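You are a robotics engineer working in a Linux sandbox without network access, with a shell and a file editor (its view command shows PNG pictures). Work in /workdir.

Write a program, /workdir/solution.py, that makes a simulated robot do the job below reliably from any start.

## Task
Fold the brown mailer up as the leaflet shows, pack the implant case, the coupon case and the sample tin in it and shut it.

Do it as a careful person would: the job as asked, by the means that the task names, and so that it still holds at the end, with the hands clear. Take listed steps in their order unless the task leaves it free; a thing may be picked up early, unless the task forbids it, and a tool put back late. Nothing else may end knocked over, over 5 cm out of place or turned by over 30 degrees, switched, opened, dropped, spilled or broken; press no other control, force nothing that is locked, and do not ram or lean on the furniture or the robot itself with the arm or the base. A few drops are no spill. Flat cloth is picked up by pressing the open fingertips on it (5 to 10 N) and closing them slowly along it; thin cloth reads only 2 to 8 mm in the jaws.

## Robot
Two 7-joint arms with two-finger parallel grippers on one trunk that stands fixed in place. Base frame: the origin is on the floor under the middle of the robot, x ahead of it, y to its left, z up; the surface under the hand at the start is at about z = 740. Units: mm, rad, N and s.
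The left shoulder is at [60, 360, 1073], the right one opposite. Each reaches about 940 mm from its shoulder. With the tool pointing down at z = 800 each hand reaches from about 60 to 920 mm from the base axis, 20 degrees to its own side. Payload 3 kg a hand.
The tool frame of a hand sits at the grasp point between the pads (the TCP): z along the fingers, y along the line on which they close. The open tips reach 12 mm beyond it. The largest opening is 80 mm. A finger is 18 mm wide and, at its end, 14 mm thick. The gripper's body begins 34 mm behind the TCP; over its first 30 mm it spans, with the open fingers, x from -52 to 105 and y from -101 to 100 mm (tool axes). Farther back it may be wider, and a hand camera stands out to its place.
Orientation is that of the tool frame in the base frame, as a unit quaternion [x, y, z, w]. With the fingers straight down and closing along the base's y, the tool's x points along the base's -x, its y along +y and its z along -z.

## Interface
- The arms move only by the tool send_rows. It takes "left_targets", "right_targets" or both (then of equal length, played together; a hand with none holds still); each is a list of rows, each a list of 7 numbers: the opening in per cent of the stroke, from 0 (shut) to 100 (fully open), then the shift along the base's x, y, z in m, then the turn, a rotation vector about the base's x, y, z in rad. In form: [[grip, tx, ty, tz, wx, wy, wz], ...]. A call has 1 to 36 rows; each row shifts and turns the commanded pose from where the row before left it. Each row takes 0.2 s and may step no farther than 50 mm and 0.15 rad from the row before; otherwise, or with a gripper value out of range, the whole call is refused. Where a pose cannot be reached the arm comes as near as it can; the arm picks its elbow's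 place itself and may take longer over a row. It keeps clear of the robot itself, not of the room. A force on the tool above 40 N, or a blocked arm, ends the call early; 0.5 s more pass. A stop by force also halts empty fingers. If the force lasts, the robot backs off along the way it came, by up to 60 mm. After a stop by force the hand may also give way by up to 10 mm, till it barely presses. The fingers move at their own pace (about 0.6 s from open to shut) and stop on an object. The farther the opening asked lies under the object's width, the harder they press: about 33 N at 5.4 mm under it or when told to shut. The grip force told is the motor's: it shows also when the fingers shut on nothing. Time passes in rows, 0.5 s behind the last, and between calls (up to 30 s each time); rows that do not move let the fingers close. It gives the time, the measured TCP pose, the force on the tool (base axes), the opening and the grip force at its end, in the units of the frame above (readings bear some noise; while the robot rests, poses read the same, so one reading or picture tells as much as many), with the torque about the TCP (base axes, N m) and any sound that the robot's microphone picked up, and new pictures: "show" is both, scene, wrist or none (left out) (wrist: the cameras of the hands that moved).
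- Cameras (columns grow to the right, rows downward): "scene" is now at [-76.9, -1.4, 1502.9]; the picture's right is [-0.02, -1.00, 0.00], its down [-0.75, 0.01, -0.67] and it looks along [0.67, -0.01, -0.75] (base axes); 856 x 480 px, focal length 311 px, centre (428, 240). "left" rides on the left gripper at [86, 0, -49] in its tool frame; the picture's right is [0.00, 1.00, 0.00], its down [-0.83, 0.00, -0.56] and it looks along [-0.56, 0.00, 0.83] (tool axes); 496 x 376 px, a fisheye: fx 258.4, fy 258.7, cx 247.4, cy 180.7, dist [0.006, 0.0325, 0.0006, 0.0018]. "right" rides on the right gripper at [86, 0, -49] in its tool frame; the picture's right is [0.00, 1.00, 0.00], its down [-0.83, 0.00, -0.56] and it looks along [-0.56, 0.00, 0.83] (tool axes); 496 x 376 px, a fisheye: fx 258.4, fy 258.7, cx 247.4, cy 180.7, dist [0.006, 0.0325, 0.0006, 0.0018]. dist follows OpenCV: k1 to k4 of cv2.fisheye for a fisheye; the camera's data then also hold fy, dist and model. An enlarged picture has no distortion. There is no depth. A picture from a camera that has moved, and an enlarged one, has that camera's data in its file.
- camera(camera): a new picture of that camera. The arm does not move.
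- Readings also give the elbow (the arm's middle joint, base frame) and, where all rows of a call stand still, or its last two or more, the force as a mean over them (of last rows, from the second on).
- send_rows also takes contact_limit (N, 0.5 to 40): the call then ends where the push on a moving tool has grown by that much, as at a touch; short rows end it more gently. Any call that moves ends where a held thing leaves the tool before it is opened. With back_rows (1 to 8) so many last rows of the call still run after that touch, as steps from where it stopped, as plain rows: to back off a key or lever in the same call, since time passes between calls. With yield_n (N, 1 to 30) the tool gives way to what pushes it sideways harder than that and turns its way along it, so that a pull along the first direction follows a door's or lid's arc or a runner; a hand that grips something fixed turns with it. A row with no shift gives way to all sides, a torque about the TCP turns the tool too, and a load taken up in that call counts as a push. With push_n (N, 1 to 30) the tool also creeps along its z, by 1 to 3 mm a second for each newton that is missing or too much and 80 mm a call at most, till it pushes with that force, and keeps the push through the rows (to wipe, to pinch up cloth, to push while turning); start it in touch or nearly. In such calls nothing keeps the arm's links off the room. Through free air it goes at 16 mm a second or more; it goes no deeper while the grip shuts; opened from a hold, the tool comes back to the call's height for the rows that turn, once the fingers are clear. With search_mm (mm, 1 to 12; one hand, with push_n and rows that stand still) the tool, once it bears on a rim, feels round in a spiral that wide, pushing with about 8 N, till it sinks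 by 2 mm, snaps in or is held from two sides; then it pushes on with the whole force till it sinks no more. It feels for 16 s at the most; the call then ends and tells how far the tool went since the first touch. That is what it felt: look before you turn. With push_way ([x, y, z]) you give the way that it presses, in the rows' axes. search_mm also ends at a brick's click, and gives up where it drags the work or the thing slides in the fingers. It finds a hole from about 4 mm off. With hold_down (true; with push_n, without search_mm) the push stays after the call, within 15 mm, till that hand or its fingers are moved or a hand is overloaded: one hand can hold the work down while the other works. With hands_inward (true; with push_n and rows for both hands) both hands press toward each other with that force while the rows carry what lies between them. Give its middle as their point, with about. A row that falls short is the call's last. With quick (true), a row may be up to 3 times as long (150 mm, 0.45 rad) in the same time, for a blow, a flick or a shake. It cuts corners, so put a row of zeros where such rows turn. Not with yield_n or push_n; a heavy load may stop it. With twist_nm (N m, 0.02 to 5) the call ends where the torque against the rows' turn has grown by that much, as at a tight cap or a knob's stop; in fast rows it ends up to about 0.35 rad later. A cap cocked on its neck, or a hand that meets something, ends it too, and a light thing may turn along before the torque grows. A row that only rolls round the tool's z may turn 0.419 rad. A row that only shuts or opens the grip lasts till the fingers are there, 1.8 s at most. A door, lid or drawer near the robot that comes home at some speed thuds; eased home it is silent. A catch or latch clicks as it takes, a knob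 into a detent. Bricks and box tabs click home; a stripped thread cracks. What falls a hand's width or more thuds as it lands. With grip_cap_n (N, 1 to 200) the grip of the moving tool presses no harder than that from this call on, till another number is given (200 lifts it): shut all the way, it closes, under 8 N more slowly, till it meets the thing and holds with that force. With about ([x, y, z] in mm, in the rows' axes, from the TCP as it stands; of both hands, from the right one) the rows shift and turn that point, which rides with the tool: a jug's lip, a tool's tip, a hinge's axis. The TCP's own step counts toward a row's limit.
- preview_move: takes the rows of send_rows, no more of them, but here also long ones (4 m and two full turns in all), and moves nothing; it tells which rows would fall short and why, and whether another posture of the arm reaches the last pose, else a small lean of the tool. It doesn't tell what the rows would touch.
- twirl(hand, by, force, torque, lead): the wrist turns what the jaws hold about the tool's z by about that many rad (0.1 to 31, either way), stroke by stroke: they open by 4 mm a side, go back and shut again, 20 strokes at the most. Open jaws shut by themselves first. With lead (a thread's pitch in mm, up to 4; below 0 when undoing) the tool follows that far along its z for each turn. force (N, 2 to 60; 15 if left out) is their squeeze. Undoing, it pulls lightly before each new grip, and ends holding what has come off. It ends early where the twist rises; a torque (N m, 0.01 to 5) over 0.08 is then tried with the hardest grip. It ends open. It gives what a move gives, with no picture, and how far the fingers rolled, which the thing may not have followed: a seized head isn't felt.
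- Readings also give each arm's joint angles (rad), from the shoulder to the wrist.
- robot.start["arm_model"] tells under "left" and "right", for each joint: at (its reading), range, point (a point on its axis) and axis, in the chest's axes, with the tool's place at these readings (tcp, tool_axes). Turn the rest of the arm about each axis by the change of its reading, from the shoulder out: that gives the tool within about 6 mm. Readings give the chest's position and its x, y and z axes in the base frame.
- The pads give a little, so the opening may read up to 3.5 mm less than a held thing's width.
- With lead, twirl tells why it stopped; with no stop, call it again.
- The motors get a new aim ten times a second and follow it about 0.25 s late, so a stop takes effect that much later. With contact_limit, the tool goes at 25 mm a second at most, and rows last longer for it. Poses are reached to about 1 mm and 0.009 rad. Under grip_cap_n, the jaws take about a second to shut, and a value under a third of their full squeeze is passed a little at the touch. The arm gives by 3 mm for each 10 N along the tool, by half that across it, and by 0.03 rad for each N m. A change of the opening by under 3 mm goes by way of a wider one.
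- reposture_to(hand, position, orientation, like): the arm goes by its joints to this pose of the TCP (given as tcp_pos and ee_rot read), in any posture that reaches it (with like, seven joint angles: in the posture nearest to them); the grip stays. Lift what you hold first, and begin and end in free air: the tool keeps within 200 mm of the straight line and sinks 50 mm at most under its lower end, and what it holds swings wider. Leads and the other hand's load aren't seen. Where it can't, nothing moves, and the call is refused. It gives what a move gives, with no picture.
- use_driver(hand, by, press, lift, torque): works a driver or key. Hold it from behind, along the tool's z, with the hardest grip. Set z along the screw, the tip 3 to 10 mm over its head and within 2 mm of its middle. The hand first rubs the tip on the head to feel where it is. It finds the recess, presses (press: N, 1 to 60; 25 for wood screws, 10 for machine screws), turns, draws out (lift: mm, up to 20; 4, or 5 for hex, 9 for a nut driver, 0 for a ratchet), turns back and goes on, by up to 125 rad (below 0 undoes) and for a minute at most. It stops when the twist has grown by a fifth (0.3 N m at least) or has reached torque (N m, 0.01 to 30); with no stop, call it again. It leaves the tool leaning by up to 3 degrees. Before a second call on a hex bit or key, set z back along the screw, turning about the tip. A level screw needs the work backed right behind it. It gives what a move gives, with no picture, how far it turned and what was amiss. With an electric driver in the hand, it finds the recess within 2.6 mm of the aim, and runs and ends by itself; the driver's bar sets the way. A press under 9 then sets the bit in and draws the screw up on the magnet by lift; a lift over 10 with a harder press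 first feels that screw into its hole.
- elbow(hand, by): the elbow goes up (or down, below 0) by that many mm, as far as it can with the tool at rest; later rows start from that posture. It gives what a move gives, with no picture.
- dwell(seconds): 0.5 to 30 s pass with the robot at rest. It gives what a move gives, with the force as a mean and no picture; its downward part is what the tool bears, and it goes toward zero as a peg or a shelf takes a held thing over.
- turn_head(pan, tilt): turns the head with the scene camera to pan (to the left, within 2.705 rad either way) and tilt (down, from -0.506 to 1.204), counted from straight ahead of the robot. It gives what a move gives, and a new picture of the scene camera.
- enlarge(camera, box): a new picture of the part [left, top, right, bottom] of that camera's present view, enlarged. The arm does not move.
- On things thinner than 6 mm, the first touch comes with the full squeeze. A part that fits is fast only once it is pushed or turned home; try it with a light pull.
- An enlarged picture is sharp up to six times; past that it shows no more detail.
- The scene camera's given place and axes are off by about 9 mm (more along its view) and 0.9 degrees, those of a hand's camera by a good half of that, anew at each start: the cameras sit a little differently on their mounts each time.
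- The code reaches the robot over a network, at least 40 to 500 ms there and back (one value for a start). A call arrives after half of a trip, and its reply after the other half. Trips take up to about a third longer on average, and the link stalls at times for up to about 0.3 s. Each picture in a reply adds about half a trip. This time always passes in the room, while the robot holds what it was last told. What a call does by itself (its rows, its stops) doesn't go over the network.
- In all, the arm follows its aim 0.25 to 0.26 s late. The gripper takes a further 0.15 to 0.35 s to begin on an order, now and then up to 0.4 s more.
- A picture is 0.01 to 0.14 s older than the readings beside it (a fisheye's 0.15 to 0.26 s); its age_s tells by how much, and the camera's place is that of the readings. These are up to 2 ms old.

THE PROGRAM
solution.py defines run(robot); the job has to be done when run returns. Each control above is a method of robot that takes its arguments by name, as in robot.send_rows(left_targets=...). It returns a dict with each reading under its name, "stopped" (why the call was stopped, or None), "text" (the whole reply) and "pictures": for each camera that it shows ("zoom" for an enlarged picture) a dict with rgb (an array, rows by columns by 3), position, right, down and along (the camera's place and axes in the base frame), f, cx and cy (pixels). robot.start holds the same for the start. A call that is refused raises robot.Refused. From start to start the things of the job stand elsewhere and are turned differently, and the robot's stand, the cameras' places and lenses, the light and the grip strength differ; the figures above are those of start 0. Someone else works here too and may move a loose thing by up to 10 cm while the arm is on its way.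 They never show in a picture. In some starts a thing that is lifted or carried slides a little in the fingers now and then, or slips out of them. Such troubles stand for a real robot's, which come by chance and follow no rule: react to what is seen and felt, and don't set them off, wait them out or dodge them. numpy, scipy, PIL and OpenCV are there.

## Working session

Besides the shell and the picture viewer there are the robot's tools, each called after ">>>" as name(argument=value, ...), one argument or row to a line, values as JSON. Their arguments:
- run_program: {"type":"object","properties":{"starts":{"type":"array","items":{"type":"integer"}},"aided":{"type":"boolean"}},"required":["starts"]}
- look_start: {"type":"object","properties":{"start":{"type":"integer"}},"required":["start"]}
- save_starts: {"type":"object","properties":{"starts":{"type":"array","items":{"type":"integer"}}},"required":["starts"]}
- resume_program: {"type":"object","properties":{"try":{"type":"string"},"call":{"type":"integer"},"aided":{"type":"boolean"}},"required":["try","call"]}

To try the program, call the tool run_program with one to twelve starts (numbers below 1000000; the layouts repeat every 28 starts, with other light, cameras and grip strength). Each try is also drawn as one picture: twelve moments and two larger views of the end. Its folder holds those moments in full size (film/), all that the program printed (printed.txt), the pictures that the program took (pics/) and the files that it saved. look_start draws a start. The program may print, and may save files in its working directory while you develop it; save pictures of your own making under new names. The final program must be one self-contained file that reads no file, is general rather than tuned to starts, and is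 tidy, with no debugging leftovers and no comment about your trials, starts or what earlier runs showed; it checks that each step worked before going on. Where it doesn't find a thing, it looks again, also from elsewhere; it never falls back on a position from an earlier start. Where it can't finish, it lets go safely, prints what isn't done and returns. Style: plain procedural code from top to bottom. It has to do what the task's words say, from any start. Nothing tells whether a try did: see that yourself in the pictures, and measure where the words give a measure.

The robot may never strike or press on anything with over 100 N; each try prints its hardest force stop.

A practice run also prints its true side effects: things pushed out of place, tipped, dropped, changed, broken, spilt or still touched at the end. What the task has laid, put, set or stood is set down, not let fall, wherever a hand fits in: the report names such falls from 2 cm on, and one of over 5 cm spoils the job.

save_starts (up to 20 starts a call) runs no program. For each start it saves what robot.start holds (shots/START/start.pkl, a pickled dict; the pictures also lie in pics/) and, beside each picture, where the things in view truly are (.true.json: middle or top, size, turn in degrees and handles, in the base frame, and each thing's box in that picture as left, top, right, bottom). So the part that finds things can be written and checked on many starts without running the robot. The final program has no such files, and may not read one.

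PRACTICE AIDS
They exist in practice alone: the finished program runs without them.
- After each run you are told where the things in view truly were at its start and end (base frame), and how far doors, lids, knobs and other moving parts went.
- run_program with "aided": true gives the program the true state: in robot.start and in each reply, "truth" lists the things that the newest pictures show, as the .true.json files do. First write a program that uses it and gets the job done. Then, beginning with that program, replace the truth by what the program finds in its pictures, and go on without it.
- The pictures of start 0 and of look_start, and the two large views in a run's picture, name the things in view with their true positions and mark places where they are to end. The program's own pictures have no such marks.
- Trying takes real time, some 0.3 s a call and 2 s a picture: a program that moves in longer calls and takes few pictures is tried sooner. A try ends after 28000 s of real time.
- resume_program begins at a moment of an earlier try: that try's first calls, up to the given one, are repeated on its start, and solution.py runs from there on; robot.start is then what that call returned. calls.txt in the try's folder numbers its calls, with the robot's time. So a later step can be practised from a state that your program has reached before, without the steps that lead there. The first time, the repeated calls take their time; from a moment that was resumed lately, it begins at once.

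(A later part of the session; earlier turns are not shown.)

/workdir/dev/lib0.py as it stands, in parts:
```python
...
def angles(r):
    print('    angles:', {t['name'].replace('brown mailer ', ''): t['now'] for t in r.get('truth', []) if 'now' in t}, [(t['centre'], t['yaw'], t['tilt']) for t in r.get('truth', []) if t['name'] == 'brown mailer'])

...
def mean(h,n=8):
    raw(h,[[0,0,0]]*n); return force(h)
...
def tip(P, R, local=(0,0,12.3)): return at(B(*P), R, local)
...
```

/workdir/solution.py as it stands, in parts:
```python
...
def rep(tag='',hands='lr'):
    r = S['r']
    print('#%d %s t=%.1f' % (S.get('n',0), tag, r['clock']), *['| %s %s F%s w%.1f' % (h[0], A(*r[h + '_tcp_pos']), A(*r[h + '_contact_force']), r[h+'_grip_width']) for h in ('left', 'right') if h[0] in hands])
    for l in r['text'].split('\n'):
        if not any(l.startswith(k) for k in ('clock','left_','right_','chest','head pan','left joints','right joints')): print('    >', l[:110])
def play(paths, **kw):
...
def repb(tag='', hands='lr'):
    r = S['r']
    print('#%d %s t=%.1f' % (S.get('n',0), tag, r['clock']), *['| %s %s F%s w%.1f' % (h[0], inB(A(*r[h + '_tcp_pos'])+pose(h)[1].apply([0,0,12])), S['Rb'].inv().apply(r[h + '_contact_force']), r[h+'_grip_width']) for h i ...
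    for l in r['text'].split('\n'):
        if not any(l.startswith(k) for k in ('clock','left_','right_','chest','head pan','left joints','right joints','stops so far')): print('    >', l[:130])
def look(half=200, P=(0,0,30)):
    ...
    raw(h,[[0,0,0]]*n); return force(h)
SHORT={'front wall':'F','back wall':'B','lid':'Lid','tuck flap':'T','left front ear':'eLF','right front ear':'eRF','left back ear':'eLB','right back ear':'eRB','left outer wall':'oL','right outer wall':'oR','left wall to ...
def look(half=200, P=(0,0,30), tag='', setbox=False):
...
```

View /workdir/pics/m.png

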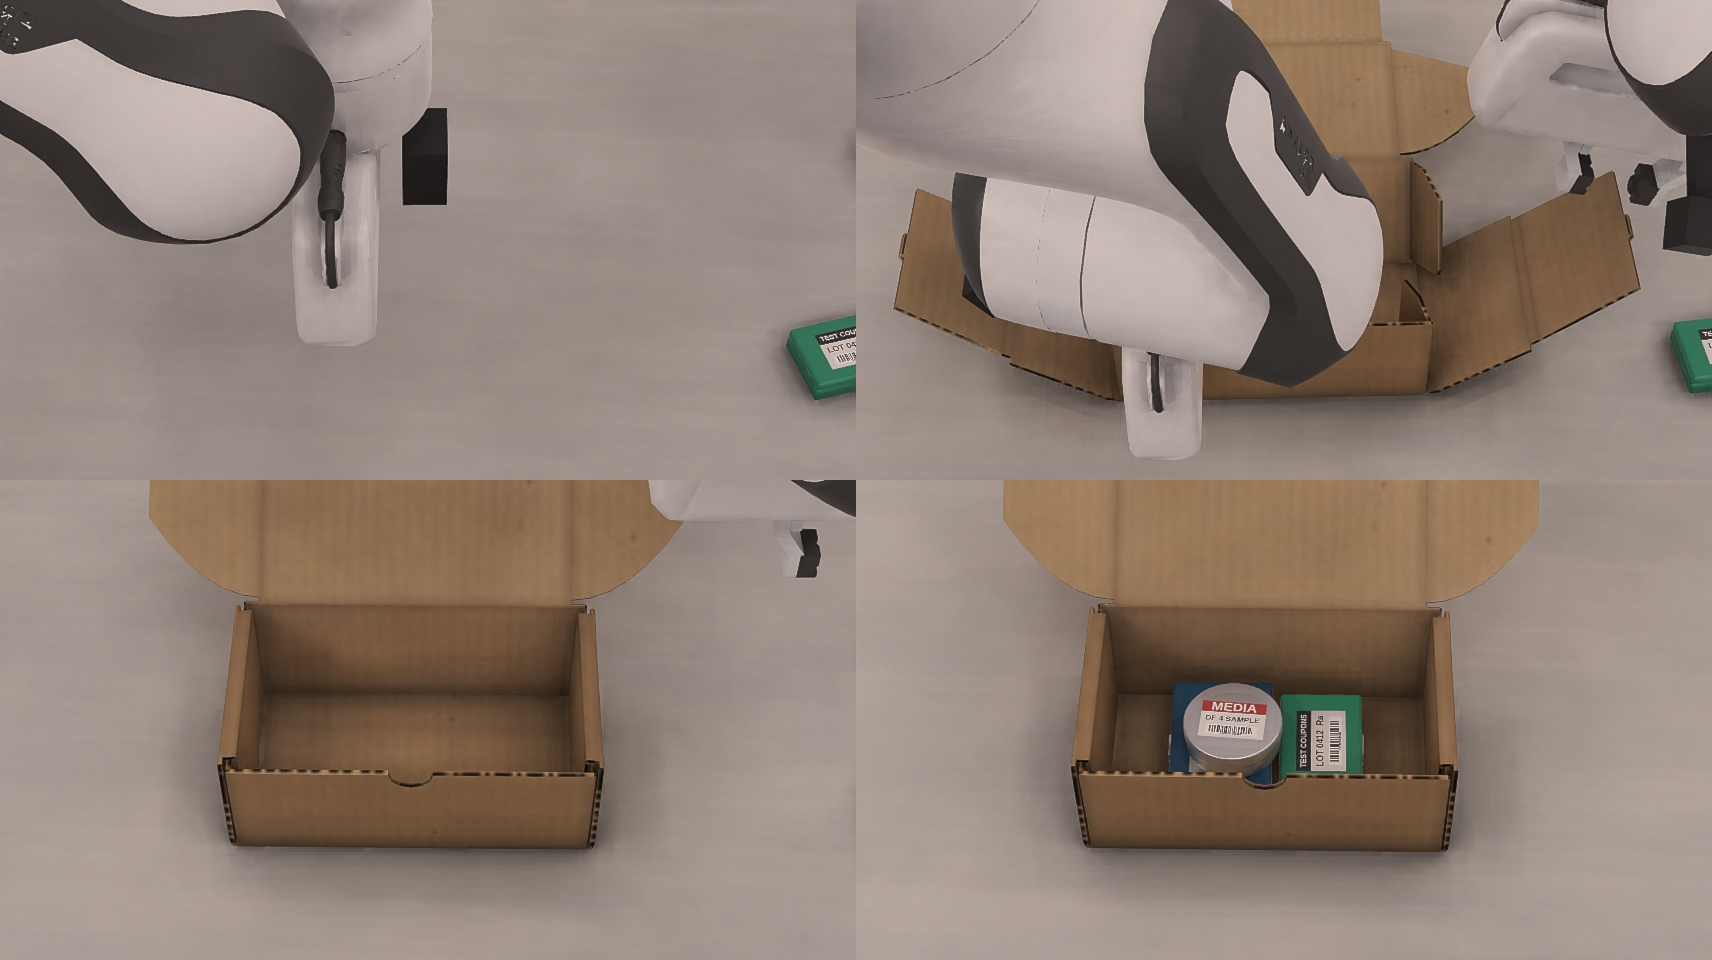

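```bash
cd /workdir; mkdir -p src; cat > src/a_base.py <<'E'
"""Fold the brown mailer, pack the two cases and the tin in it, and shut it.

Lengths are in mm and angles in degrees. The box frame stands on the table under the middle of
the mailer's base: u to the right, v toward the lid, z up. A fold angle is 0 where the card is flat.
A pose of a hand is (position, rotation, opening in mm or None, longest step per row).
"""
import re

import cv2
import numpy as np
from scipy.optimize import least_squares
from scipy.spatial.transform import Rotation as Rot

TABLE = 740.0           # height of the table top
PLATE = 168.0           # front edge of the plate that the arms stand on
TIP = 12.3              # from the TCP to the fingertips
TRAVEL = 240.0          # height over the table at which a hand changes its posture
SIDE = {'left': -1, 'right': 1}
OTHER = {'left': 'right', 'right': 'left'}
DOWN = Rot.from_quat([0, 1, 0, 0])
ITEMS = {'implant case': (82, 54, 18), 'coupon case': (66, 44, 17), 'sample tin': (52, 52, 18)}

S = {}                  # the robot, its last readings and what has been measured of the room
BOX = {}                # the mailer: x, y, yaw and the fold angle of each panel


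class Trouble(Exception):
    """A step did not come out as it should."""


def require(condition, complaint):
    if not condition:
        raise Trouble(complaint)


def vec(*values):
    return np.array(values, float)


def cos(angle):
    return np.cos(np.radians(angle))


def sin(angle):
    return np.sin(np.radians(angle))


def spin(axis, angle):
    return Rot.from_euler(axis, angle, degrees=True)


def rodrigues(axis, radians):
    x, y, z = axis
    cross = np.array([[0, -z, y], [z, 0, -x], [-y, x, 0]])
    return np.eye(3) + np.sin(radians) * cross + (1 - np.cos(radians)) * cross @ cross


# ---------------------------------------------------------------- the mailer's shape

def rectangle(u0, u1, v0, v1):
    return [(u0, v0), (u1, v0), (u1, v1), (u0, v1)]


def cut_panels():
    """Each panel of the flat blank: its parent, a point and the axis of its crease, its outline."""
    tuck = [(76.7, 220), (76.7, 262), (74, 272), (67, 279.3), (57, 282)]
    ear = [(90, 54), (137.4, 54), (137.4, 103), (113, 117), (90, 118)]
    wing = [(82, 122), (100, 125), (116, 133), (131, 146), (142.3, 163), (142.3, 192), (82, 212.5)]
    inner = [(169.3, -48.3), (236, -45.5), (236, 45.5), (169.3, 48.3)]
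    panels = {'base': (None, None, None, rectangle(-93.5, 93.5, -51.5, 51.5)),
              'front': ('base', (0, -51.5), (-1, 0), rectangle(-90, 90, -120.5, -51.5)),
              'back': ('base', (0, 51.5), (1, 0), rectangle(-90, 90, 51.5, 120.5)),
              'lid': ('back', (0, 120.5), (1, 0), rectangle(-82, 82, 120.5, 220)),
              'tuck': ('lid', (0, 220), (1, 0), tuck + [(-u, v) for u, v in tuck[::-1]])}
    for side, s in SIDE.items():
        for name, parent, crease, outline in (
                ('front ear', 'front', 90, [(u, -v) for u, v in ear]),
                ('back ear', 'back', 90, ear),
                ('wing', 'lid', 82, wing),
                ('wall', 'base', 93.5, rectangle(93.5, 162.5, -52.5, 52.5)),
                ('strip', side + ' wall', 162.5, rectangle(162.5, 169.3, -50, 50)),
                ('inner wall', side + ' strip', 169.3, inner)):
            panels[f'{side} {name}'] = parent, (s * crease, 0), (0, -s), [(s * u, v) for u, v in outline]
    return panels


PANELS = cut_panels()
FOLDS = list(PANELS)[1:]


def frames(angles):
    """For each panel, the rotation and shift that take it from the flat blank to its folded place."""
    out = {'base': (np.eye(3), np.zeros(3))}
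    for name in FOLDS:
        parent, point, axis, _ = PANELS[name]
        fold, point = rodrigues((*axis, 0), np.radians(angles.get(name, 0))), vec(*point, 1.5)
        rotation, shift = out[parent]
        out[name] = rotation @ fold, shift + rotation @ (point - fold @ point)
    return out


def on_panel(name, u, v, angles, depth=1.5):
    """Where a point of the flat blank lies in the box frame; depth 0 is the card's outer face."""
    rotation, shift = frames(angles)[name]
    return rotation @ vec(u, v, depth) + shift


def heading():
    return spin('z', BOX['yaw'])


def world(u, v, z):
    return vec(BOX['x'], BOX['y'], TABLE) + heading().apply([u, v, z])


def in_box(point):
    return heading().inv().apply(point - world(0, 0, 0))


# ---------------------------------------------------------------- the arms' postures

def read_arm_models(start):
    chest, origin = np.array(start['chest axes']).T, vec(*start['chest position'])
    S['arm'] = {}
    for hand in SIDE:
        model = start['arm_model'][hand]
        axes = np.array(model['axis']) @ chest.T
        S['arm'][hand] = {'at': vec(*model['at']), 'range': np.array(model['range']),
                          'points': np.array(model['point']) @ chest.T + origin,
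                          'axes': axes / np.linalg.norm(axes, axis=1)[:, None],
                          'tcp': chest @ model['tcp'] + origin,
                          'tool': chest @ np.array(model['tool_axes']).T}


def forward(hand, joints):
    """The joints' points and axes and the tool's place and axes at these joint angles."""
    arm = S['arm'][hand]
    rotation, shift, points, axes = np.eye(3), np.zeros(3), [], []
    for point, axis, change in zip(arm['points'], arm['axes'], joints - arm['at']):
        points.append(rotation @ point + shift)
        axes.append(rotation @ axis)
        turn = rodrigues(axis, change)
        rotation, shift = rotation @ turn, shift + rotation @ (point - turn @ point)
    return np.array(points), np.array(axes), rotation @ arm['tcp'] + shift, rotation @ arm['tool']


def inverse(hand, position, rotation, joints, swivel):
    """Joint angles for a pose with the elbow swung outward by swivel, or None."""
    low, high = S['arm'][hand]['range'].T
    for _ in range(40):
        points, axes, tcp, tool_axes = forward(hand, joints)
        line = (points[4] - points[0]) / np.linalg.norm(points[4] - points[0])
        level = np.cross([0, 0, 1], line) / np.hypot(*line[:2])
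        elbow = points[3] - points[0]
        out, up = -SIDE[hand] * level, np.cross(line, level)
        a, b = elbow @ out, elbow @ up
        swing = np.cross(axes[:3], elbow) @ (b * out - a * up) / (a * a + b * b)
        error = np.r_[(position - tcp) / 300, Rot.from_matrix(rotation.as_matrix() @ tool_axes.T).as_rotvec(),
                      np.radians(swivel) - np.arctan2(a, b)]
        if np.abs(error).max() < 2e-3:
            return joints
        jacobian = np.vstack([np.cross(axes, tcp - points).T / 300, axes.T, np.r_[swing, 0, 0, 0, 0]])
        change = jacobian.T @ np.linalg.solve(jacobian @ jacobian.T + 1e-3 * np.eye(7), error)
        joints = np.clip(joints + change / max(1, 2 * np.abs(change).max()), low, high)
    return None


def arm_balls(hand, joints):
    """Balls (x, y, z, radius) that fill the arm from the shoulder to the gripper."""
    points, _, tcp, tool_axes = forward(hand, joints)
    back = -tool_axes[:, 2]
    links = [(points[1], points[3], 65), (points[3], points[4], 62), (points[4], tcp + 207 * back, 58),
             (tcp + 250 * back, tcp + 130 * back, 52)]
    return np.array([[*point, radius] for a, b, radius in links for point in np.linspace(a, b, 8)])


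def postures(hand, position, rotation):
    """Postures that reach a pose; first those far from the joints' ends and from the other arm."""
    low, high = S['arm'][hand]['range'].T
    others = arm_balls(OTHER[hand], vec(*reading(OTHER[hand], 'joint angles')))
    found = []
    for swivel in range(0, 60, 10):
        for roll in (-2.4, -0.8, 0.8):
            q = inverse(hand, position, rotation, vec(0.2, 0.3, 0.2, 2.0, 0, 1.0, roll), swivel)
            if q is None or any(np.abs(q - known).max() < 0.1 for _, known in found):
                continue
            balls = arm_balls(hand, q)[:, None]
            room = (np.linalg.norm(balls[..., :3] - others[:, :3], axis=2) - balls[..., 3] - others[:, 3]).min()
            cramp = np.maximum(0, 0.6 - np.minimum(q - low, high - q))
            cost = (((swivel - 25) / 60) ** 2 + 4 * cramp @ cramp + 0.05 * (q[0] ** 2 + q[2] ** 2 + q[4] ** 2)
                    + 2 * max(0, 0.3 - q[5]) + max(0, 40 - room) / 40)
            found.append((cost, q))
    return [q for _, q in sorted(found, key=lambda entry: entry[0])]


# ---------------------------------------------------------------- moving the hands

def call(control, **arguments):
    reply = getattr(S['robot'], control)(**arguments)
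    if 'left_tcp_pos' in reply:
        S['reply'] = reply
    return reply


def reading(hand, name):
    return S['reply'][f'{hand}_{name}']


def measured(hand):
    return vec(*reading(hand, 'tcp_pos')), Rot.from_quat(reading(hand, 'ee_rot'))


def force(hand):
    return heading().inv().apply(reading(hand, 'contact_force'))


def width(hand):
    return reading(hand, 'grip_width')


def tip_height(hand):
    position, rotation = measured(hand)
    return position[2] + rotation.apply([0, 0, TIP])[2] - TABLE


def take_aim_from_readings(hand):
    """The commanded pose is the measured one less what the arm gives under its load."""
    position, rotation = measured(hand)
    load, axis = vec(*reading(hand, 'contact_force')), rotation.apply([0, 0, 1])
    if np.linalg.norm(load) >= 2:
        position = position - 0.15 * (load + axis * (load @ axis))
    S['aim'][hand] = position, rotation


def pose(position, rotation, opening=None):
    return position, rotation, opening, 45


def here(hand, opening=None):
    return pose(*S['aim'][hand], opening)


def paced(step, *poses):
    return [(*p[:3], step) for p in poses]


def opened(p, opening):
    return p[0], p[1], opening, p[3]


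def shifted(p, u=0, v=0, z=0):
    return (p[0] + heading().apply([u, v, z]), *p[1:])


def drawn_back(p, distance):
    return (p[0] - p[1].apply([0, 0, distance]), *p[1:])


def swung(p, point, axis, angle):
    """The pose turned about an axis through a point, both in the box frame."""
    turn, centre = Rot.from_rotvec(np.radians(angle) * heading().apply(axis)), world(*point)
    return (centre + turn.apply(p[0] - centre), turn * p[1], *p[2:])


def tool(camera=-90, lean_u=0, lean_v=0):
    """Fingers down, the hand camera toward an azimuth of the box frame, the wrist leaning along u and v."""
    return heading() * spin('x', -lean_v) * spin('y', lean_u) * spin('z', camera - 180) * DOWN


def side_tool(hand, lean_out=0, lean_v=0):
    """Fingers down and closing along v, the camera on the hand's own side."""
    return tool(0 if hand == 'right' else 180, SIDE[hand] * lean_out, lean_v)


def tips_at(point, rotation, opening=None):
    """The pose that puts the middle between the fingertips at a point of the box frame."""
    return pose(world(*point) - rotation.apply([0, 0, TIP]), rotation, opening)


def pad_at(point, rotation, toward, depth, opening=80):
    """The pose in which the finger on the side `toward` touches a point, depth from its tip."""
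    side = np.sign(rotation.apply([0, 1, 0]) @ heading().apply([*toward, 0]))
    return pose(world(*point) - rotation.apply([0, side * opening / 2, TIP - depth]), rotation, opening)


def cut_into_rows(hand, poses):
    rows, (position, rotation) = [], S['aim'][hand]
    for goal, goal_rotation, opening, step in poses:
        turn = (goal_rotation * rotation.inv()).as_rotvec()
        count = max(1, int(np.ceil(max(np.linalg.norm(goal - position) / step, np.linalg.norm(turn) / 0.14))))
        for share in np.arange(1, count + 1) / count:
            rows.append((position + (goal - position) * share, Rot.from_rotvec(turn * share) * rotation, opening))
        position, rotation = goal, goal_rotation
    return rows


def play(paths, **options):
    """Take one hand or both through their poses. Returns the last reply."""
    paths = {hand: cut_into_rows(hand, poses) for hand, poses in paths.items()}
    total, done = max(map(len, paths.values())), 0
    while done < total:
        count, targets = min(36, total - done), {}
        for hand, path in paths.items():
            rows = targets[hand + '_targets'] = []
            for index in range(done, done + count):
                position, rotation, opening = path[min(index, len(path) - 1)]
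                if opening is not None:
                    S['opening'][hand] = float(np.clip(opening, 0, 80))
                last, last_rotation = S['aim'][hand]
                rows.append([S['opening'][hand] / 0.8, *((position - last) / 1000).tolist(),
                             *(rotation * last_rotation.inv()).as_rotvec().tolist()])
                S['aim'][hand] = position, rotation
        reply = call('send_rows', **targets, **options)
        for hand in paths:
            astray = np.linalg.norm(measured(hand)[0] - S['aim'][hand][0]) > 12
            if reply['stopped'] or 'push_n' in options or astray:
                take_aim_from_readings(hand)
        if reply['stopped'] and 'left the tool' in reply['text'] and not S['carrying']:
            row = re.search(r'stopped in row (\d+)', reply['text'])
            done += int(row.group(1)) if row else count
            continue
        if reply['stopped'] and 'contact_limit' in options:
            break
        require(not reply['stopped'], f"a move was stopped: {reply['stopped']}")
        require('out of reach' not in reply['text'], 'a pose was out of reach')
        done += count
    return reply


def move(hand, poses, **options):
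    return play({hand: poses}, **options)


def grip(hand, opening, rows=4):
    return move(hand, [here(hand, opening)] * rows)


def lifted(hand, height):
    """The path straight up to a height of the TCP over the table."""
    return paced(30, shifted(here(hand), z=max(0, TABLE + height - S['aim'][hand][0][2])))


def travel(hand, goal, opening=None):
    """Rise, go in a good posture to the place over a pose, and return the path down to it."""
    if S['aim'][hand][0][2] < TABLE + TRAVEL - 1:
        move(hand, lifted(hand, TRAVEL) + [opened(lifted(hand, TRAVEL)[0], opening)])
    position, rotation = vec(*goal[0][:2], max(goal[0][2], TABLE + TRAVEL)), goal[1]
    for like in [{'like': q.tolist()} for q in postures(hand, position, rotation)[:4]] + [{}]:
        try:
            call('reposture_to', hand=hand, position=position.tolist(), orientation=rotation.as_quat().tolist(), **like)
        except S['robot'].Refused:
            continue
        if np.linalg.norm(measured(hand)[0] - position) < 8:
            S['aim'][hand] = position, rotation
            return paced(35, opened(goal, goal[2] if opening is None else opening))
        take_aim_from_readings(hand)
    raise Trouble(f'the {hand} hand found no way to its place')


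def rest(hand):
    """Put a hand where it hides nothing on the table."""
    travel(hand, pose(vec(430, -SIDE[hand] * 400, TABLE + TRAVEL + 20), DOWN))


def push_down(hand, newtons, **options):
    for _ in range(4):
        move(hand, [here(hand)] * 5, push_n=newtons, push_way=[0, 0, -1], **options)
        if force(hand)[2] > 0.6 * newtons:
            return
    raise Trouble(f'the {hand} hand found nothing to press on')


def hold_down(hand, newtons, touching=False):
    if not touching:
        push_down(hand, 3)
    push_down(hand, newtons, hold_down=True)


def ease(hand, newtons=1):
    move(hand, [here(hand)] * 4, push_n=newtons, push_way=[0, 0, -1])


def let_go(hand, height=150):
    """End a press without dragging what lies under the fingers."""
    ease(hand)
    move(hand, [shifted(here(hand), z=z) for z in (1.5, 4.5, 12.5)] + lifted(hand, height))


E
cat > src/b_vision.py <<'E'
# ---------------------------------------------------------------- the cameras

def take(camera, reply):
    return dict(reply['pictures'][camera], camera='scene' if camera == 'zoom' else camera)


def mounted(picture, fix=None):
    """The camera's true place and axes; fix is its mount's shift (mm) and turn (mrad) in its own axes."""
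    fix = S['mount'][picture['camera']] if fix is None else fix
    axes = np.array([picture['right'], picture['down'], picture['along']]).T
    return picture['position'] + axes @ fix[:3], axes @ Rot.from_rotvec(fix[3:] / 1000).as_matrix()


def project(picture, points, fix=None):
    origin, axes = mounted(picture, fix)
    x, y, z = np.moveaxis((points - origin) @ axes, -1, 0)
    scale = 1 / np.maximum(z, 1)
    if picture.get('model') == 'fisheye':
        radius = np.hypot(x, y) + 1e-9
        angle = np.minimum(np.arctan2(radius, z), 1.5)
        scale = angle * np.polyval([*picture['dist'][::-1], 1], angle ** 2) / radius
    return np.stack([picture['cx'] + picture['f'] * x * scale,
                     picture['cy'] + picture.get('fy', picture['f']) * y * scale], -1)


def sample(image, pixels):
    return cv2.remap(image, pixels.astype(np.float32), None, cv2.INTER_LINEAR)


def close_up(points, margin):
    """An enlarged picture of the scene camera that takes in these points."""
    scene = S['scene']
    size = vec(*scene['rgb'].shape[1::-1])
    pixels = project(scene, np.array(points))
    span = np.ptp(pixels, axis=0) + 2 * margin * scene['f'] / 900
    span = size * min(0.99, max(span / size))
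    corner = np.clip((pixels.min(0) + pixels.max(0) - span) / 2, 0, size - span)
    return take('zoom', call('enlarge', camera='scene', box=[int(n) for n in (*corner, *(corner + span))]))


def hand_view(hand, path=()):
    return take(hand, move(hand, list(path) + [(list(path) or [here(hand)])[-1]], show='wrist'))


def tints(picture):
    """How much redder and how much greener than blue each pixel is, against the table's grey."""
    colour = np.log(cv2.GaussianBlur(picture['rgb'].astype(np.float32), (0, 0), 0.7) + 4)
    red, green = colour[..., 0] - colour[..., 2], colour[..., 1] - colour[..., 2]
    pale = colour[..., 1] > np.median(colour[..., 1]) - 0.2
    counts, edges = np.histogram(red[pale], 38, (-0.4, 0.36))
    grey = pale & (np.abs(red - edges[np.convolve(counts, [1, 2, 1], 'same').argmax()] - 0.01) < 0.05)
    return red - np.median(red[grey]), green - np.median(green[grey])


def brownness(picture):
    """Above 0 where the picture shows card."""
    red, green = tints(picture)
    return np.minimum(red - 0.27, 3 * green - 0.6 * red)


def fill_hull(image, pixels):
    hull = cv2.convexHull(np.round(np.clip(pixels, -9000, 9000) * 8).astype(np.int32))
    cv2.fillConvexPoly(image, hull, 1, shift=3)


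def block(xs, ys, zs):
    return np.array([(x, y, z) for x in xs for y in ys for z in zs], float)


def hidden(picture):
    """The pixels that the robot's arms and hands may cover."""
    mask = np.zeros(picture['rgb'].shape[:2], np.uint8)
    ball = block(*[(-1, 0, 1)] * 3)
    ball /= np.maximum(1, np.linalg.norm(ball, axis=1))[:, None]
    for hand in SIDE:
        position, rotation = measured(hand)
        jaw = width(hand) / 2
        parts = [block((-12, 12), (s * (jaw - 3), s * (jaw + 22)), (15,)) for s in (-1, 1)]
        parts = [np.vstack([part, part * (1.2, 1, 0) + (0, np.sign(part[-1, 1]) * 4, -36)]) for part in parts]
        if picture['camera'] != hand:
            parts += [block((-27, 34), (-106, 106), (-110, -31)), block((-58, 0), (-32, 32), (-112, -50)),
                      block((20, 116), (-28, 28), (-112, -26))]
        parts = [position + rotation.apply(part) for part in parts]
        if picture['camera'] == 'scene':
            points, axes, _, _ = forward(hand, vec(*reading(hand, 'joint angles')))
            back = rotation.apply([0, 0, -1])
            for a, b, radius in ((points[3], points[4], 72), (points[4], position + 207 * back, 66),
                                 ((points[3] + points[4]) / 2 + 40 * axes[5], points[4] + 80 * axes[5], 66),
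                                 (position + 250 * back, position + 140 * back, 60)):
                parts.append(np.vstack([a + radius * ball, b + radius * ball]))
        for part in parts:
            fill_hull(mask, project(picture, part))
    return mask > 0


def ground(centre, half, height, pitch=1.0):
    """A level grid of points; rows run along x and columns along y."""
    xs, ys = (np.arange(c - h, c + h, pitch) for c, h in zip(centre, np.broadcast_to(half, 2)))
    return np.stack(np.broadcast_arrays(xs[:, None], ys, TABLE + height), -1)


# ---------------------------------------------------------------- measuring the mailer

def rim_points():
    """Points along each panel's outline, on both faces, and the next point of each."""
    points, following, start = {}, [], 0
    for name, (_, _, _, outline) in PANELS.items():
        corners = np.array(outline, float)
        loop = np.vstack([np.linspace(a, b, int(np.linalg.norm(b - a) / 5) + 1, endpoint=False)
                          for a, b in zip(corners, np.roll(corners, -1, 0))])
        points[name] = np.vstack([np.c_[loop, np.full(len(loop), depth)] for depth in (0, 3)])
        for _ in range(2):
            following += list(start + np.roll(np.arange(len(loop)), -1))
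            start += len(loop)
    return points, np.array(following)


RIMS, FOLLOWING = rim_points()
RIM_ENDS = np.cumsum([len(RIMS[name]) for name in PANELS])[:-1]


def card_points(box):
    points = np.vstack([RIMS[name] @ rotation.T + shift for name, (rotation, shift) in frames(box).items()])
    return points @ rodrigues((0, 0, 1), np.radians(box['yaw'])).T + (box['x'], box['y'], TABLE)


def card_pixels(picture, box):
    """The keys 0 to 5 of box, where present, add to the camera's mount."""
    fix = S['mount'][picture['camera']] + [box.get(k, 0) for k in range(6)]
    return project(picture, card_points(box), fix)


def silhouette(pixels, shape, scale=1.0):
    mask = np.zeros((int(shape[0] * scale), int(shape[1] * scale)), np.uint8)
    for panel in np.split((pixels + 0.5) * scale - 0.5, RIM_ENDS):
        fill_hull(mask, panel)
    return mask


def match_outline(picture, brown, covered, box, reach):
    """Pair points of the model's outline with the nearest border of the card across it."""
    pixels = card_pixels(picture, box)
    along = pixels[FOLLOWING] - pixels
    middle = pixels + along / 2
    normal = along[:, ::-1] * (1, -1) / (np.linalg.norm(along, axis=1)[:, None] + 1e-9)
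    model = silhouette(pixels, brown.shape, 3)
    across = sample(model, 3 * (middle[:, None] + normal[:, None] * vec(-2.5, -0.8, 0.8, 2.5)[:, None]) + 1)
    outward = (across[:, 1] > 0) & ~across[:, 2:].any(1)
    inward = (across[:, 2] > 0) & ~across[:, :2].any(1)
    normal[inward] *= -1
    framed = np.all((middle > 6) & (middle < vec(*brown.shape[::-1]) - 7), axis=1)
    index = np.flatnonzero((outward | inward) & framed & (sample(covered, middle[:, None])[:, 0] == 0))
    require(len(index) > 20, 'the mailer is hidden')
    offsets = np.arange(-reach, reach + 3.01, 0.5)
    rays = middle[index, None] + normal[index, None] * offsets[:, None]
    profile = sample(brown, rays)
    outside = np.lib.stride_tricks.sliding_window_view(profile[:, 1:] <= 0, 6, axis=1).all(2)
    border = (profile[:, :-6] > 0) & outside & (sample(covered, rays[:, :-6]) == 0)
    nearest = np.where(border, np.abs(offsets[:-6]), 999).argmin(1)
    rows = np.flatnonzero(border.any(1))
    inner, outer = profile[rows, nearest[rows]], profile[rows, nearest[rows] + 1]
    found = middle[index[rows]] + normal[index[rows]] * (offsets[nearest[rows]] + 0.5 * inner / (inner - outer))[:, None]
    return index[rows], found, normal[index[rows]], len(index)


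def misfit(picture, box, matches):
    index, found, normal, _ = matches
    pixels = card_pixels(picture, box)
    return np.sum(((pixels[index] + pixels[FOLLOWING[index]]) / 2 - found) * normal, axis=1)


def fit_roughly(picture, brown, covered, box, spread):
    """Vary one value at a time until the model covers the card in the picture."""
    card, unseen = (cv2.resize(np.float32(m), None, fx=0.25, fy=0.25, interpolation=cv2.INTER_AREA)
                    for m in (brown > 0, covered))
    best = dict(box)

    def cost(guess):
        wrong = np.abs(silhouette(card_pixels(picture, guess), brown.shape, 0.25) - card) * (1 - unseen)
        return wrong.sum() + 4 * sum(((guess[k] - box[k]) / spread[k]) ** 2 for k in spread)

    lowest = cost(best)
    for stride in (1.5, 0.8, 0.4, 0.2):
        for key in spread:
            for change in (stride * spread[key], -stride * spread[key]):
                while (trial := cost({**best, key: best[key] + change})) < lowest:
                    best[key], lowest = best[key] + change, trial
    return best


def fit_card(picture, box, spread):
    """Fit the values named in spread. Returns them, the share of the outline that fits, and the matches."""
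    brown, covered = brownness(picture), hidden(picture).astype(np.uint8)
    keys, sigma = list(spread), vec(*spread.values())
    start = vec(*(box[k] for k in keys))
    box = fit_roughly(picture, brown, covered, box, spread)
    for reach in (14, 10, 7, 5, 4, 3, 3):
        matches = match_outline(picture, brown, covered, box, reach)
        error = misfit(picture, box, matches)
        slopes = np.stack([(misfit(picture, {**box, k: box[k] + 0.1}, matches) - error) * 10 for k in keys], 1)
        weight = 0.2 / (1 + (4 * error / reach) ** 2)
        drift = vec(*(box[k] for k in keys)) - start
        change = np.linalg.solve(slopes.T * weight @ slopes + np.diag(sigma ** -2),
                                 -slopes.T @ (weight * error) - drift / sigma ** 2)
        box.update(zip(keys, start + drift + change))
    return box, np.sum(np.abs(misfit(picture, box, matches)) < 1.5) / matches[3], matches


def look(*loose, **expected):
    """Measure the mailer anew. Folds named in loose may have changed much, the others a little."""
    BOX.update(expected)
    spread = {'x': 6, 'y': 6, 'yaw': 2.5, **{k: 12 if k in loose else 3 for k in FOLDS if k in loose or BOX[k]}}
    for margin, doubt in ((35, 1), (130, 5)):
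        picture = close_up(card_points(BOX), margin)
        box, share, _ = fit_card(picture, BOX, {k: s * doubt ** (1 if k not in FOLDS else 0.5) for k, s in spread.items()})
        if share > 0.6:
            BOX.update(box)
            return picture
    raise Trouble('the mailer does not look as it should')


def find_blank(picture):
    """Find the flat blank anywhere on the table."""
    grid = ground((550, 0), (450, 600), 2, 4)
    card = (sample(brownness(picture), project(picture, grid)) > 0).astype(np.uint8)
    count, labels, stats, _ = cv2.connectedComponentsWithStats(card)
    require(count > 1 and stats[1:, 4].max() * 16 > 50000, 'no blank is to be seen')
    card = labels == 1 + stats[1:, 4].argmax()
    best = None
    for yaw in range(-270, 90, 4):
        box = {**dict.fromkeys(FOLDS, 0), 'x': 550, 'y': 0, 'yaw': yaw}
        model = silhouette((card_points(box) - grid[0, 0])[:, 1::-1] / 4, card.shape) > 0
        shift = np.argwhere(card).mean(0) - np.argwhere(model).mean(0)
        wrong = np.sum(np.roll(model, np.round(shift).astype(int), (0, 1)) != card)
        if best is None or wrong < best[0]:
            best = wrong, {**box, 'x': 550 + 4 * shift[0], 'y': 4 * shift[1]}
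    box, share, _ = fit_card(picture, best[1], {'x': 10, 'y': 10, 'yaw': 3})
    require(share > 0.3, 'the blank is not clearly seen')
    BOX.update(box)


def calibrate():
    """Find how the cameras sit on their mounts from several views of the flat blank."""
    loose = dict(enumerate((6, 6, 6, 10, 10, 10)))
    views = []

    def add(picture):
        _, share, matches = fit_card(picture, {**BOX, **dict.fromkeys(loose, 0)},
                                     {'x': 12, 'y': 12, 'yaw': 2, **loose})
        require(share > 0.6, 'a view of the blank is unclear')
        views.append((picture, matches))

    for hand, azimuths in (('left', (100, 240)), ('right', (-100,))):
        for azimuth in azimuths:
            place = world(0, 40, 250) + 110 * vec(cos(azimuth), sin(azimuth), 0)
            place[0] = min(place[0], 600)
            travel(hand, pose(place, spin('z', azimuth - 180) * DOWN))
            add(hand_view(hand))
        rest(hand)
    add(close_up(card_points(BOX), 40))
    cameras = list(S['mount'])

    def errors(values):
        mounts = dict(zip(cameras, values[3:].reshape(3, 6)))
        out = [values[3:] / np.tile([4, 4, 4, 8, 8, 8], 3) * 1.5]
        for picture, matches in views:
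            change = mounts[picture['camera']] - S['mount'][picture['camera']]
            out.append(misfit(picture, {**dict(zip(('x', 'y', 'yaw'), values)), **dict(enumerate(change))}, matches))
        return np.concatenate(out)

    fit = least_squares(errors, np.r_[BOX['x'], BOX['y'], BOX['yaw'], np.zeros(18)], loss='soft_l1', diff_step=None)
    mounts = fit.x[3:].reshape(3, 6)
    require(np.median(np.abs(fit.fun)) < 0.8 and np.abs(mounts[:, :3]).max() < 25, 'the views do not agree')
    S['mount'] = dict(zip(cameras, mounts))
    BOX.update(zip(('x', 'y', 'yaw'), fit.x))
    return [picture for picture, _ in views]


E
python3 - <<'E'
import json,pickle
for k in range(14):
    t=json.load(open(f'/workdir/shots/{k}/pics/000_scene.true.json'))
    t=[v for v in t.values() if isinstance(v,list)][0] if isinstance(t,dict) else t
    if k==0: print([x for x in t if 'mailer' not in x['name']]); print(t[0],t[1])
    print(k,[(x['name'][:6],x['centre'][2],x['size']) for x in t if x['name'] in('brown mailer','implant case','coupon case','sample tin')])
E
```

```text
[{'name': 'implant case', 'centre': [514.0, 335.0, 749.0], 'size': [82.0, 54.0, 18.0], 'yaw': -148.0, 'tilt': 0, 'foot_top_z': [740.0, 758.0], 'box': [303, 248, 330, 276]}, {'name': 'coupon case', 'centre': [526.0, -368.0, 748.0], 'size': [66.0, 44.0, 17.0], 'yaw': -28.0, 'tilt': 0, 'foot_top_z': [740.0, 757.0], 'box': [535, 245, 555, 267]}, {'name': 'sample tin', 'centre': [550.0, -275.0, 749.0], 'size': [52.0, 52.0, 18.0], 'yaw': -90.0, 'tilt': 0, 'foot_top_z': [740.0, 758.0], 'box': [505, 242, 522, 258]}]
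{'name': 'brown mailer', 'centre': [605.0, -52.0, 741.0], 'size': [186.0, 103.0, 3.0], 'yaw': -137.0, 'tilt': 0, 'foot_top_z': [740.0, 743.0], 'box': [411, 218, 473, 264]} {'name': 'implant case', 'centre': [514.0, 335.0, 749.0], 'size': [82.0, 54.0, 18.0], 'yaw': -148.0, 'tilt': 0, 'foot_top_z': [740.0, 758.0], 'box': [303, 248, 330, 276]}
0 [('brown ', 741.0, [186.0, 103.0, 3.0]), ('implan', 749.0, [82.0, 54.0, 18.0]), ('coupon', 748.0, [66.0, 44.0, 17.0]), ('sample', 749.0, [52.0, 52.0, 18.0])]
1 [('brown ', 741.0, [186.0, 103.0, 3.0]), ('implan', 749.0, [82.0, 54.0, 18.0]), ('coupon', 748.0, [66.0, 44.0, 17.0]), ('sample', 749.0, [52.0, 52.0, 18.0])]
2 [('brown ', 741.0, [186.0, 103.0, 3.0]), ('implan', 749.0, [82.0, 54.0, 18.0]), ('coupon', 748.0, [66.0, 44.0, 17.0]), ('sample', 749.0, [52.0, 52.0, 18.0])]
3 [('brown ', 741.0, [186.0, 103.0, 3.0]), ('implan', 749.0, [82.0, 54.0, 18.0]), ('coupon', 748.0, [66.0, 44.0, 17.0]), ('sample', 749.0, [52.0, 52.0, 18.0])]
4 [('brown ', 741.0, [186.0, 103.0, 3.0]), ('implan', 749.0, [82.0, 54.0, 18.0]), ('coupon', 748.0, [66.0, 44.0, 17.0]), ('sample', 749.0, [52.0, 52.0, 18.0])]
5 [('brown ', 741.0, [186.0, 103.0, 3.0]), ('implan', 749.0, [82.0, 54.0, 18.0]), ('coupon', 748.0, [66.0, 44.0, 17.0]), ('sample', 749.0, [52.0, 52.0, 18.0])]
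6 [('brown ', 741.0, [186.0, 103.0, 3.0]), ('implan', 749.0, [82.0, 54.0, 18.0]), ('coupon', 748.0, [66.0, 44.0, 17.0]), ('sample', 749.0, [52.0, 52.0, 18.0])]
7 [('brown ', 741.0, [186.0, 103.0, 3.0]), ('implan', 749.0, [82.0, 54.0, 18.0]), ('coupon', 748.0, [66.0, 44.0, 17.0]), ('sample', 749.0, [52.0, 52.0, 18.0])]
8 [('brown ', 741.0, [186.0, 103.0, 3.0]), ('implan', 749.0, [82.0, 54.0, 18.0]), ('coupon', 748.0, [66.0, 44.0, 17.0]), ('sample', 749.0, [52.0, 52.0, 18.0])]
9 [('brown ', 741.0, [186.0, 103.0, 3.0]), ('implan', 749.0, [82.0, 54.0, 18.0]), ('coupon', 748.0, [66.0, 44.0, 17.0]), ('sample', 749.0, [52.0, 52.0, 18.0])]
10 [('brown ', 741.0, [186.0, 103.0, 3.0]), ('implan', 749.0, [82.0, 54.0, 18.0]), ('coupon', 748.0, [66.0, 44.0, 17.0]), ('sample', 749.0, [52.0, 52.0, 18.0])]
11 [('brown ', 741.0, [186.0, 103.0, 3.0]), ('implan', 749.0, [82.0, 54.0, 18.0]), ('coupon', 748.0, [66.0, 44.0, 17.0]), ('sample', 749.0, [52.0, 52.0, 18.0])]
12 [('brown ', 741.0, [186.0, 103.0, 3.0]), ('implan', 749.0, [82.0, 54.0, 18.0]), ('coupon', 748.0, [66.0, 44.0, 17.0]), ('sample', 749.0, [52.0, 52.0, 18.0])]
13 [('brown ', 741.0, [186.0, 103.0, 3.0]), ('implan', 749.0, [82.0, 54.0, 18.0]), ('coupon', 748.0, [66.0, 44.0, 17.0]), ('sample', 749.0, [52.0, 52.0, 18.0])]
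```

```bash
cd /workdir; cat > src/hook.py <<'E'


# ======== development hook (not part of the final program)
import pickle, base64, time, copy, traceback
np.set_printoptions(precision=1, suppress=True, linewidth=220)
D = {'n': 0, 'truth': {}, 'k': 0}
NAMES = {'front wall': 'front', 'back wall': 'back', 'lid': 'lid', 'tuck flap': 'tuck'}
for _s in SIDE:
    NAMES.update({_s + ' front ear': _s + ' front ear', _s + ' back ear': _s + ' back ear', _s + ' outer wall': _s + ' wall', _s + ' wall top': _s + ' strip', _s + ' inner wall': _s + ' inner wall', _s + ' lid wing': _s + ' wing'})
def short(k):
    return {'front': 'F', 'back': 'B', 'lid': 'Lid', 'tuck': 'T'}.get(k) or (k if ' ' not in k else {'front ear': 'eF', 'back ear': 'eB', 'wall': 'o', 'strip': 't', 'inner wall': 'i', 'wing': 'w'}[k.split(' ', 1)[1]] + k[0].upper())
def true_box(T):
    out = {}
    for t in T:
        if t['name'] == 'brown mailer': out.update(x=t['centre'][0], y=t['centre'][1], yaw=t['yaw'], tilt=t['tilt'], z=t['centre'][2])
        elif 'now' in t: out[NAMES[t['name'].replace('brown mailer ', '')]] = t['now']
    return out
def hands():
    if not BOX: return ''
    return ' '.join('|%s %s F%s w%.1f' % (h[0], in_box(measured(h)[0] + measured(h)[1].apply([0, 0, TIP])), force(h), width(h)) for h in SIDE)
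def log(*a):
    open('log.txt', 'a').write(' '.join(map(str, a)) + '\n')
_call = call
def call(control, **kw):
    D['n'] += 1
    try: r = _call(control, **kw)
    except S['robot'].Refused as e: log('#%d' % D['n'], control, 'REFUSED', str(e)[:200]); D['n'] -= 0; raise
    import sys
    f = sys._getframe(1)
    while f.f_code.co_name in ('play', 'move', 'grip', 'travel', 'push_down', 'hold_down', 'ease', 'close_up', 'call', 'hand_view'): f = f.f_back
    extra = [l[:150] for l in r['text'].split('\n') if not any(l.startswith(k) for k in ('clock', 'left_', 'right_', 'chest', 'head pan', 'left joints', 'right joints', 'stops so far'))]
    log('#%d t=%.0f %s:%d %s' % (D['n'], S['reply']['clock'], f.f_code.co_name, f.f_lineno, '' if control == 'send_rows' else control[:6]), hands() if control != 'enlarge' else '', *(['>', extra] if extra and control != 'enlarge' else []))
    if r.get('pictures'):
        D['truth'] = r.get('truth', [])
        pics = {k: dict(p, rgb=cv2.imencode('.png', p['rgb'])[1]) for k, p in r['pictures'].items()}
        pickle.dump({'pics': pics, 'reply': {k: v for k, v in S['reply'].items() if k != 'pictures'}, 'truth': D['truth'], 'BOX': dict(BOX), 'mount': S['mount'], 'arm': S['arm'], 'who': f.f_code.co_name, 'look': D.get('look'), 'edge': S.get('edge')}, open('view_%03d.pkl' % D['n'], 'wb'))
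    return r
def compare(tag=''):
    T = true_box(D['truth'])
    if 'x' not in T: log('    ', tag, 'seen', {short(k): round(float(v), 1) for k, v in BOX.items() if v}); return
    e = in_box(vec(T['x'], T['y'], TABLE))
    log('    ', tag, 'at %.0f %.0f %.0f err u%.1f v%.1f yaw%.1f' % (BOX['x'], BOX['y'], BOX['yaw'], e[0], e[1], T['yaw'] - BOX['yaw']), 'tilt%s' % T['tilt'] if T['tilt'] else '',
        ' '.join('%s=%.0f/%.0f' % (short(k), T[k], BOX[k]) for k in FOLDS if k in T and (abs(T[k]) > 2.5 or abs(BOX[k]) > 2.5)))
_fit_card = fit_card
def fit_card(*a):
    out = _fit_card(*a); D['share'] = out[1], out[2][3]; return out
_look = look
def look(*a, **k):
    D['look'] = a
    try: return _look(*a, **k)
    finally: compare('share %.2f/%d' % D.get('share', (0, 0))); D['look'] = None
def spy(tag=''):
    close_up(card_points(BOX), 60); T = true_box(D['truth'])
    log('     SPY', tag, ' '.join('%s=%.0f' % (short(k), T[k]) for k in FOLDS if abs(T.get(k, 0)) > 2.5), *([in_box(vec(T['x'], T['y'], T['z'])), 'yaw', T['yaw'], 'tilt', T['tilt']] if 'x' in T else []))
def checkpoint(name):
    state = {'S': {k: v for k, v in S.items() if k not in ('robot', 'reply')}, 'BOX': dict(BOX), 'n': D['n']}
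    state['S']['scene'] = dict(S['scene'], rgb=S['scene']['rgb'].shape)
    state['S']['aim'] = {h: (p, R.as_quat()) for h, (p, R) in S['aim'].items()}
    pickle.dump(state, open('state_%s.pkl' % name, 'wb')); log('== before', name, 'call', D['n']); print(name, D['n'], end='; ')
def restore(robot, blob):
    state = pickle.loads(base64.b64decode(blob)); S.update(state['S']); BOX.update(state['BOX']); D['n'] = state['n']
    S['robot'], S['reply'] = robot, robot.start; S['scene']['rgb'] = np.zeros(S['scene']['rgb'], np.uint8)
    S['aim'] = {h: (p, Rot.from_quat(q)) for h, (p, q) in S['aim'].items()}
E
cat > src/t1.py <<'E'
def run(robot):
    S.update(robot=robot, reply=robot.start, aim={}, opening={}, carrying=False, mount={c: np.zeros(6) for c in ('scene', 'left', 'right')})
    read_arm_models(robot.start)
    for hand in SIDE:
        take_aim_from_readings(hand); S['opening'][hand] = 80.0
    for hand in SIDE: rest(hand)
    S['scene'] = take('scene', call('turn_head', pan=0, tilt=0.9))
    try:
        find_blank(S['scene']); compare('found')
        calibrate(); compare('calibrated'); log(S['mount'])
    except Exception: log(traceback.format_exc())
    for hand in SIDE: rest(hand)
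    close_up([(300, -480, TABLE), (300, 480, TABLE), (780, 0, TABLE)], 10)
    for t in list(D['truth']):
        if t['name'] in ITEMS:
            hand = 'left' if 'impl' in t['name'] else 'right'
            close_up([t['centre']], 130)
            hand_view(hand, travel(hand, pose(vec(*t['centre'][:2], TABLE + 72), DOWN), 80))
            rest(hand)
E
cat src/a_base.py src/b_vision.py src/hook.py src/t1.py > solution.py
cat > /tmp/t.py <<'E'
import sys,pickle,time; sys.path.insert(0,'/workdir')
from solution import *
import solution as M
for k in (0,6,8,9):
    s=pickle.load(open(f'/workdir/shots/{k}/start.pkl','rb'))
    S.update(reply=s,mount={c: np.zeros(6) for c in ('scene', 'left', 'right')}); read_arm_models(s)
    p=take('scene',s); t=time.time(); find_blank(p); print(k,time.time()-t,BOX['x'],BOX['y'],BOX['yaw'],D['share'])
    t=time.time(); q=postures('left',vec(450,100,990),DOWN); print(time.time()-t,len(q),q[0])
    im=p['rgb'].copy(); im[hidden(p)]//=2
    for x,y in card_pixels(p,BOX): im[int(round(y)),int(round(x))]=(255,0,0)
    if k in (0,6): cv2.imwrite(f'/tmp/o{k}.png',im[...,::-1])
cv2.imwrite('/workdir/pics/m.png',np.hstack([cv2.imread(f'/tmp/o{k}.png') for k in (0,6)]))
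E
python3 /tmp/t.py
```

```text
0 0.19164180755615234 606.3745662225471 -55.387149787277195 -137.45249493766804 (np.float64(0.9547511312217195), 663)
0.03901815414428711 6 [ 0.6 -0.1 -0.   2.4 -0.   0.8  0.6]
6 0.1725618839263916 524.3056596892516 131.14971386097713 -36.31824498865235 (np.float64(0.765748031496063), 508)
0.04381680488586426 6 [ 0.6 -0.1 -0.   2.4 -0.   0.8  0.6]
8 0.17276263236999512 477.26172549621566 -11.724228833767334 -156.3387542737279 (np.float64(0.9388059701492537), 670)
0.042760610580444336 6 [ 0.6 -0.1 -0.   2.4 -0.   0.8  0.6]
9 0.16684985160827637 411.4403195273822 176.10703289157468 -114.9486721664188 (np.float64(0.6831831831831832), 666)
0.03962278366088867 6 [ 0.6 -0.1 -0.   2.4 -0.   0.8  0.6]
```

View /workdir/pics/m.png

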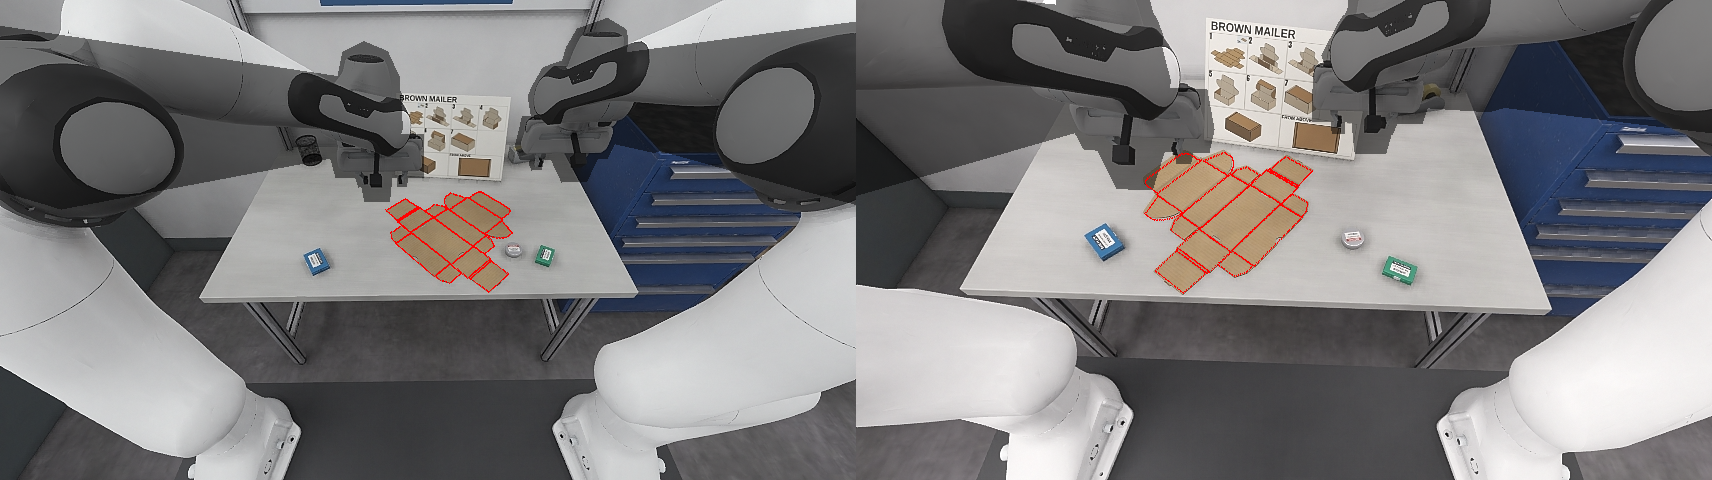

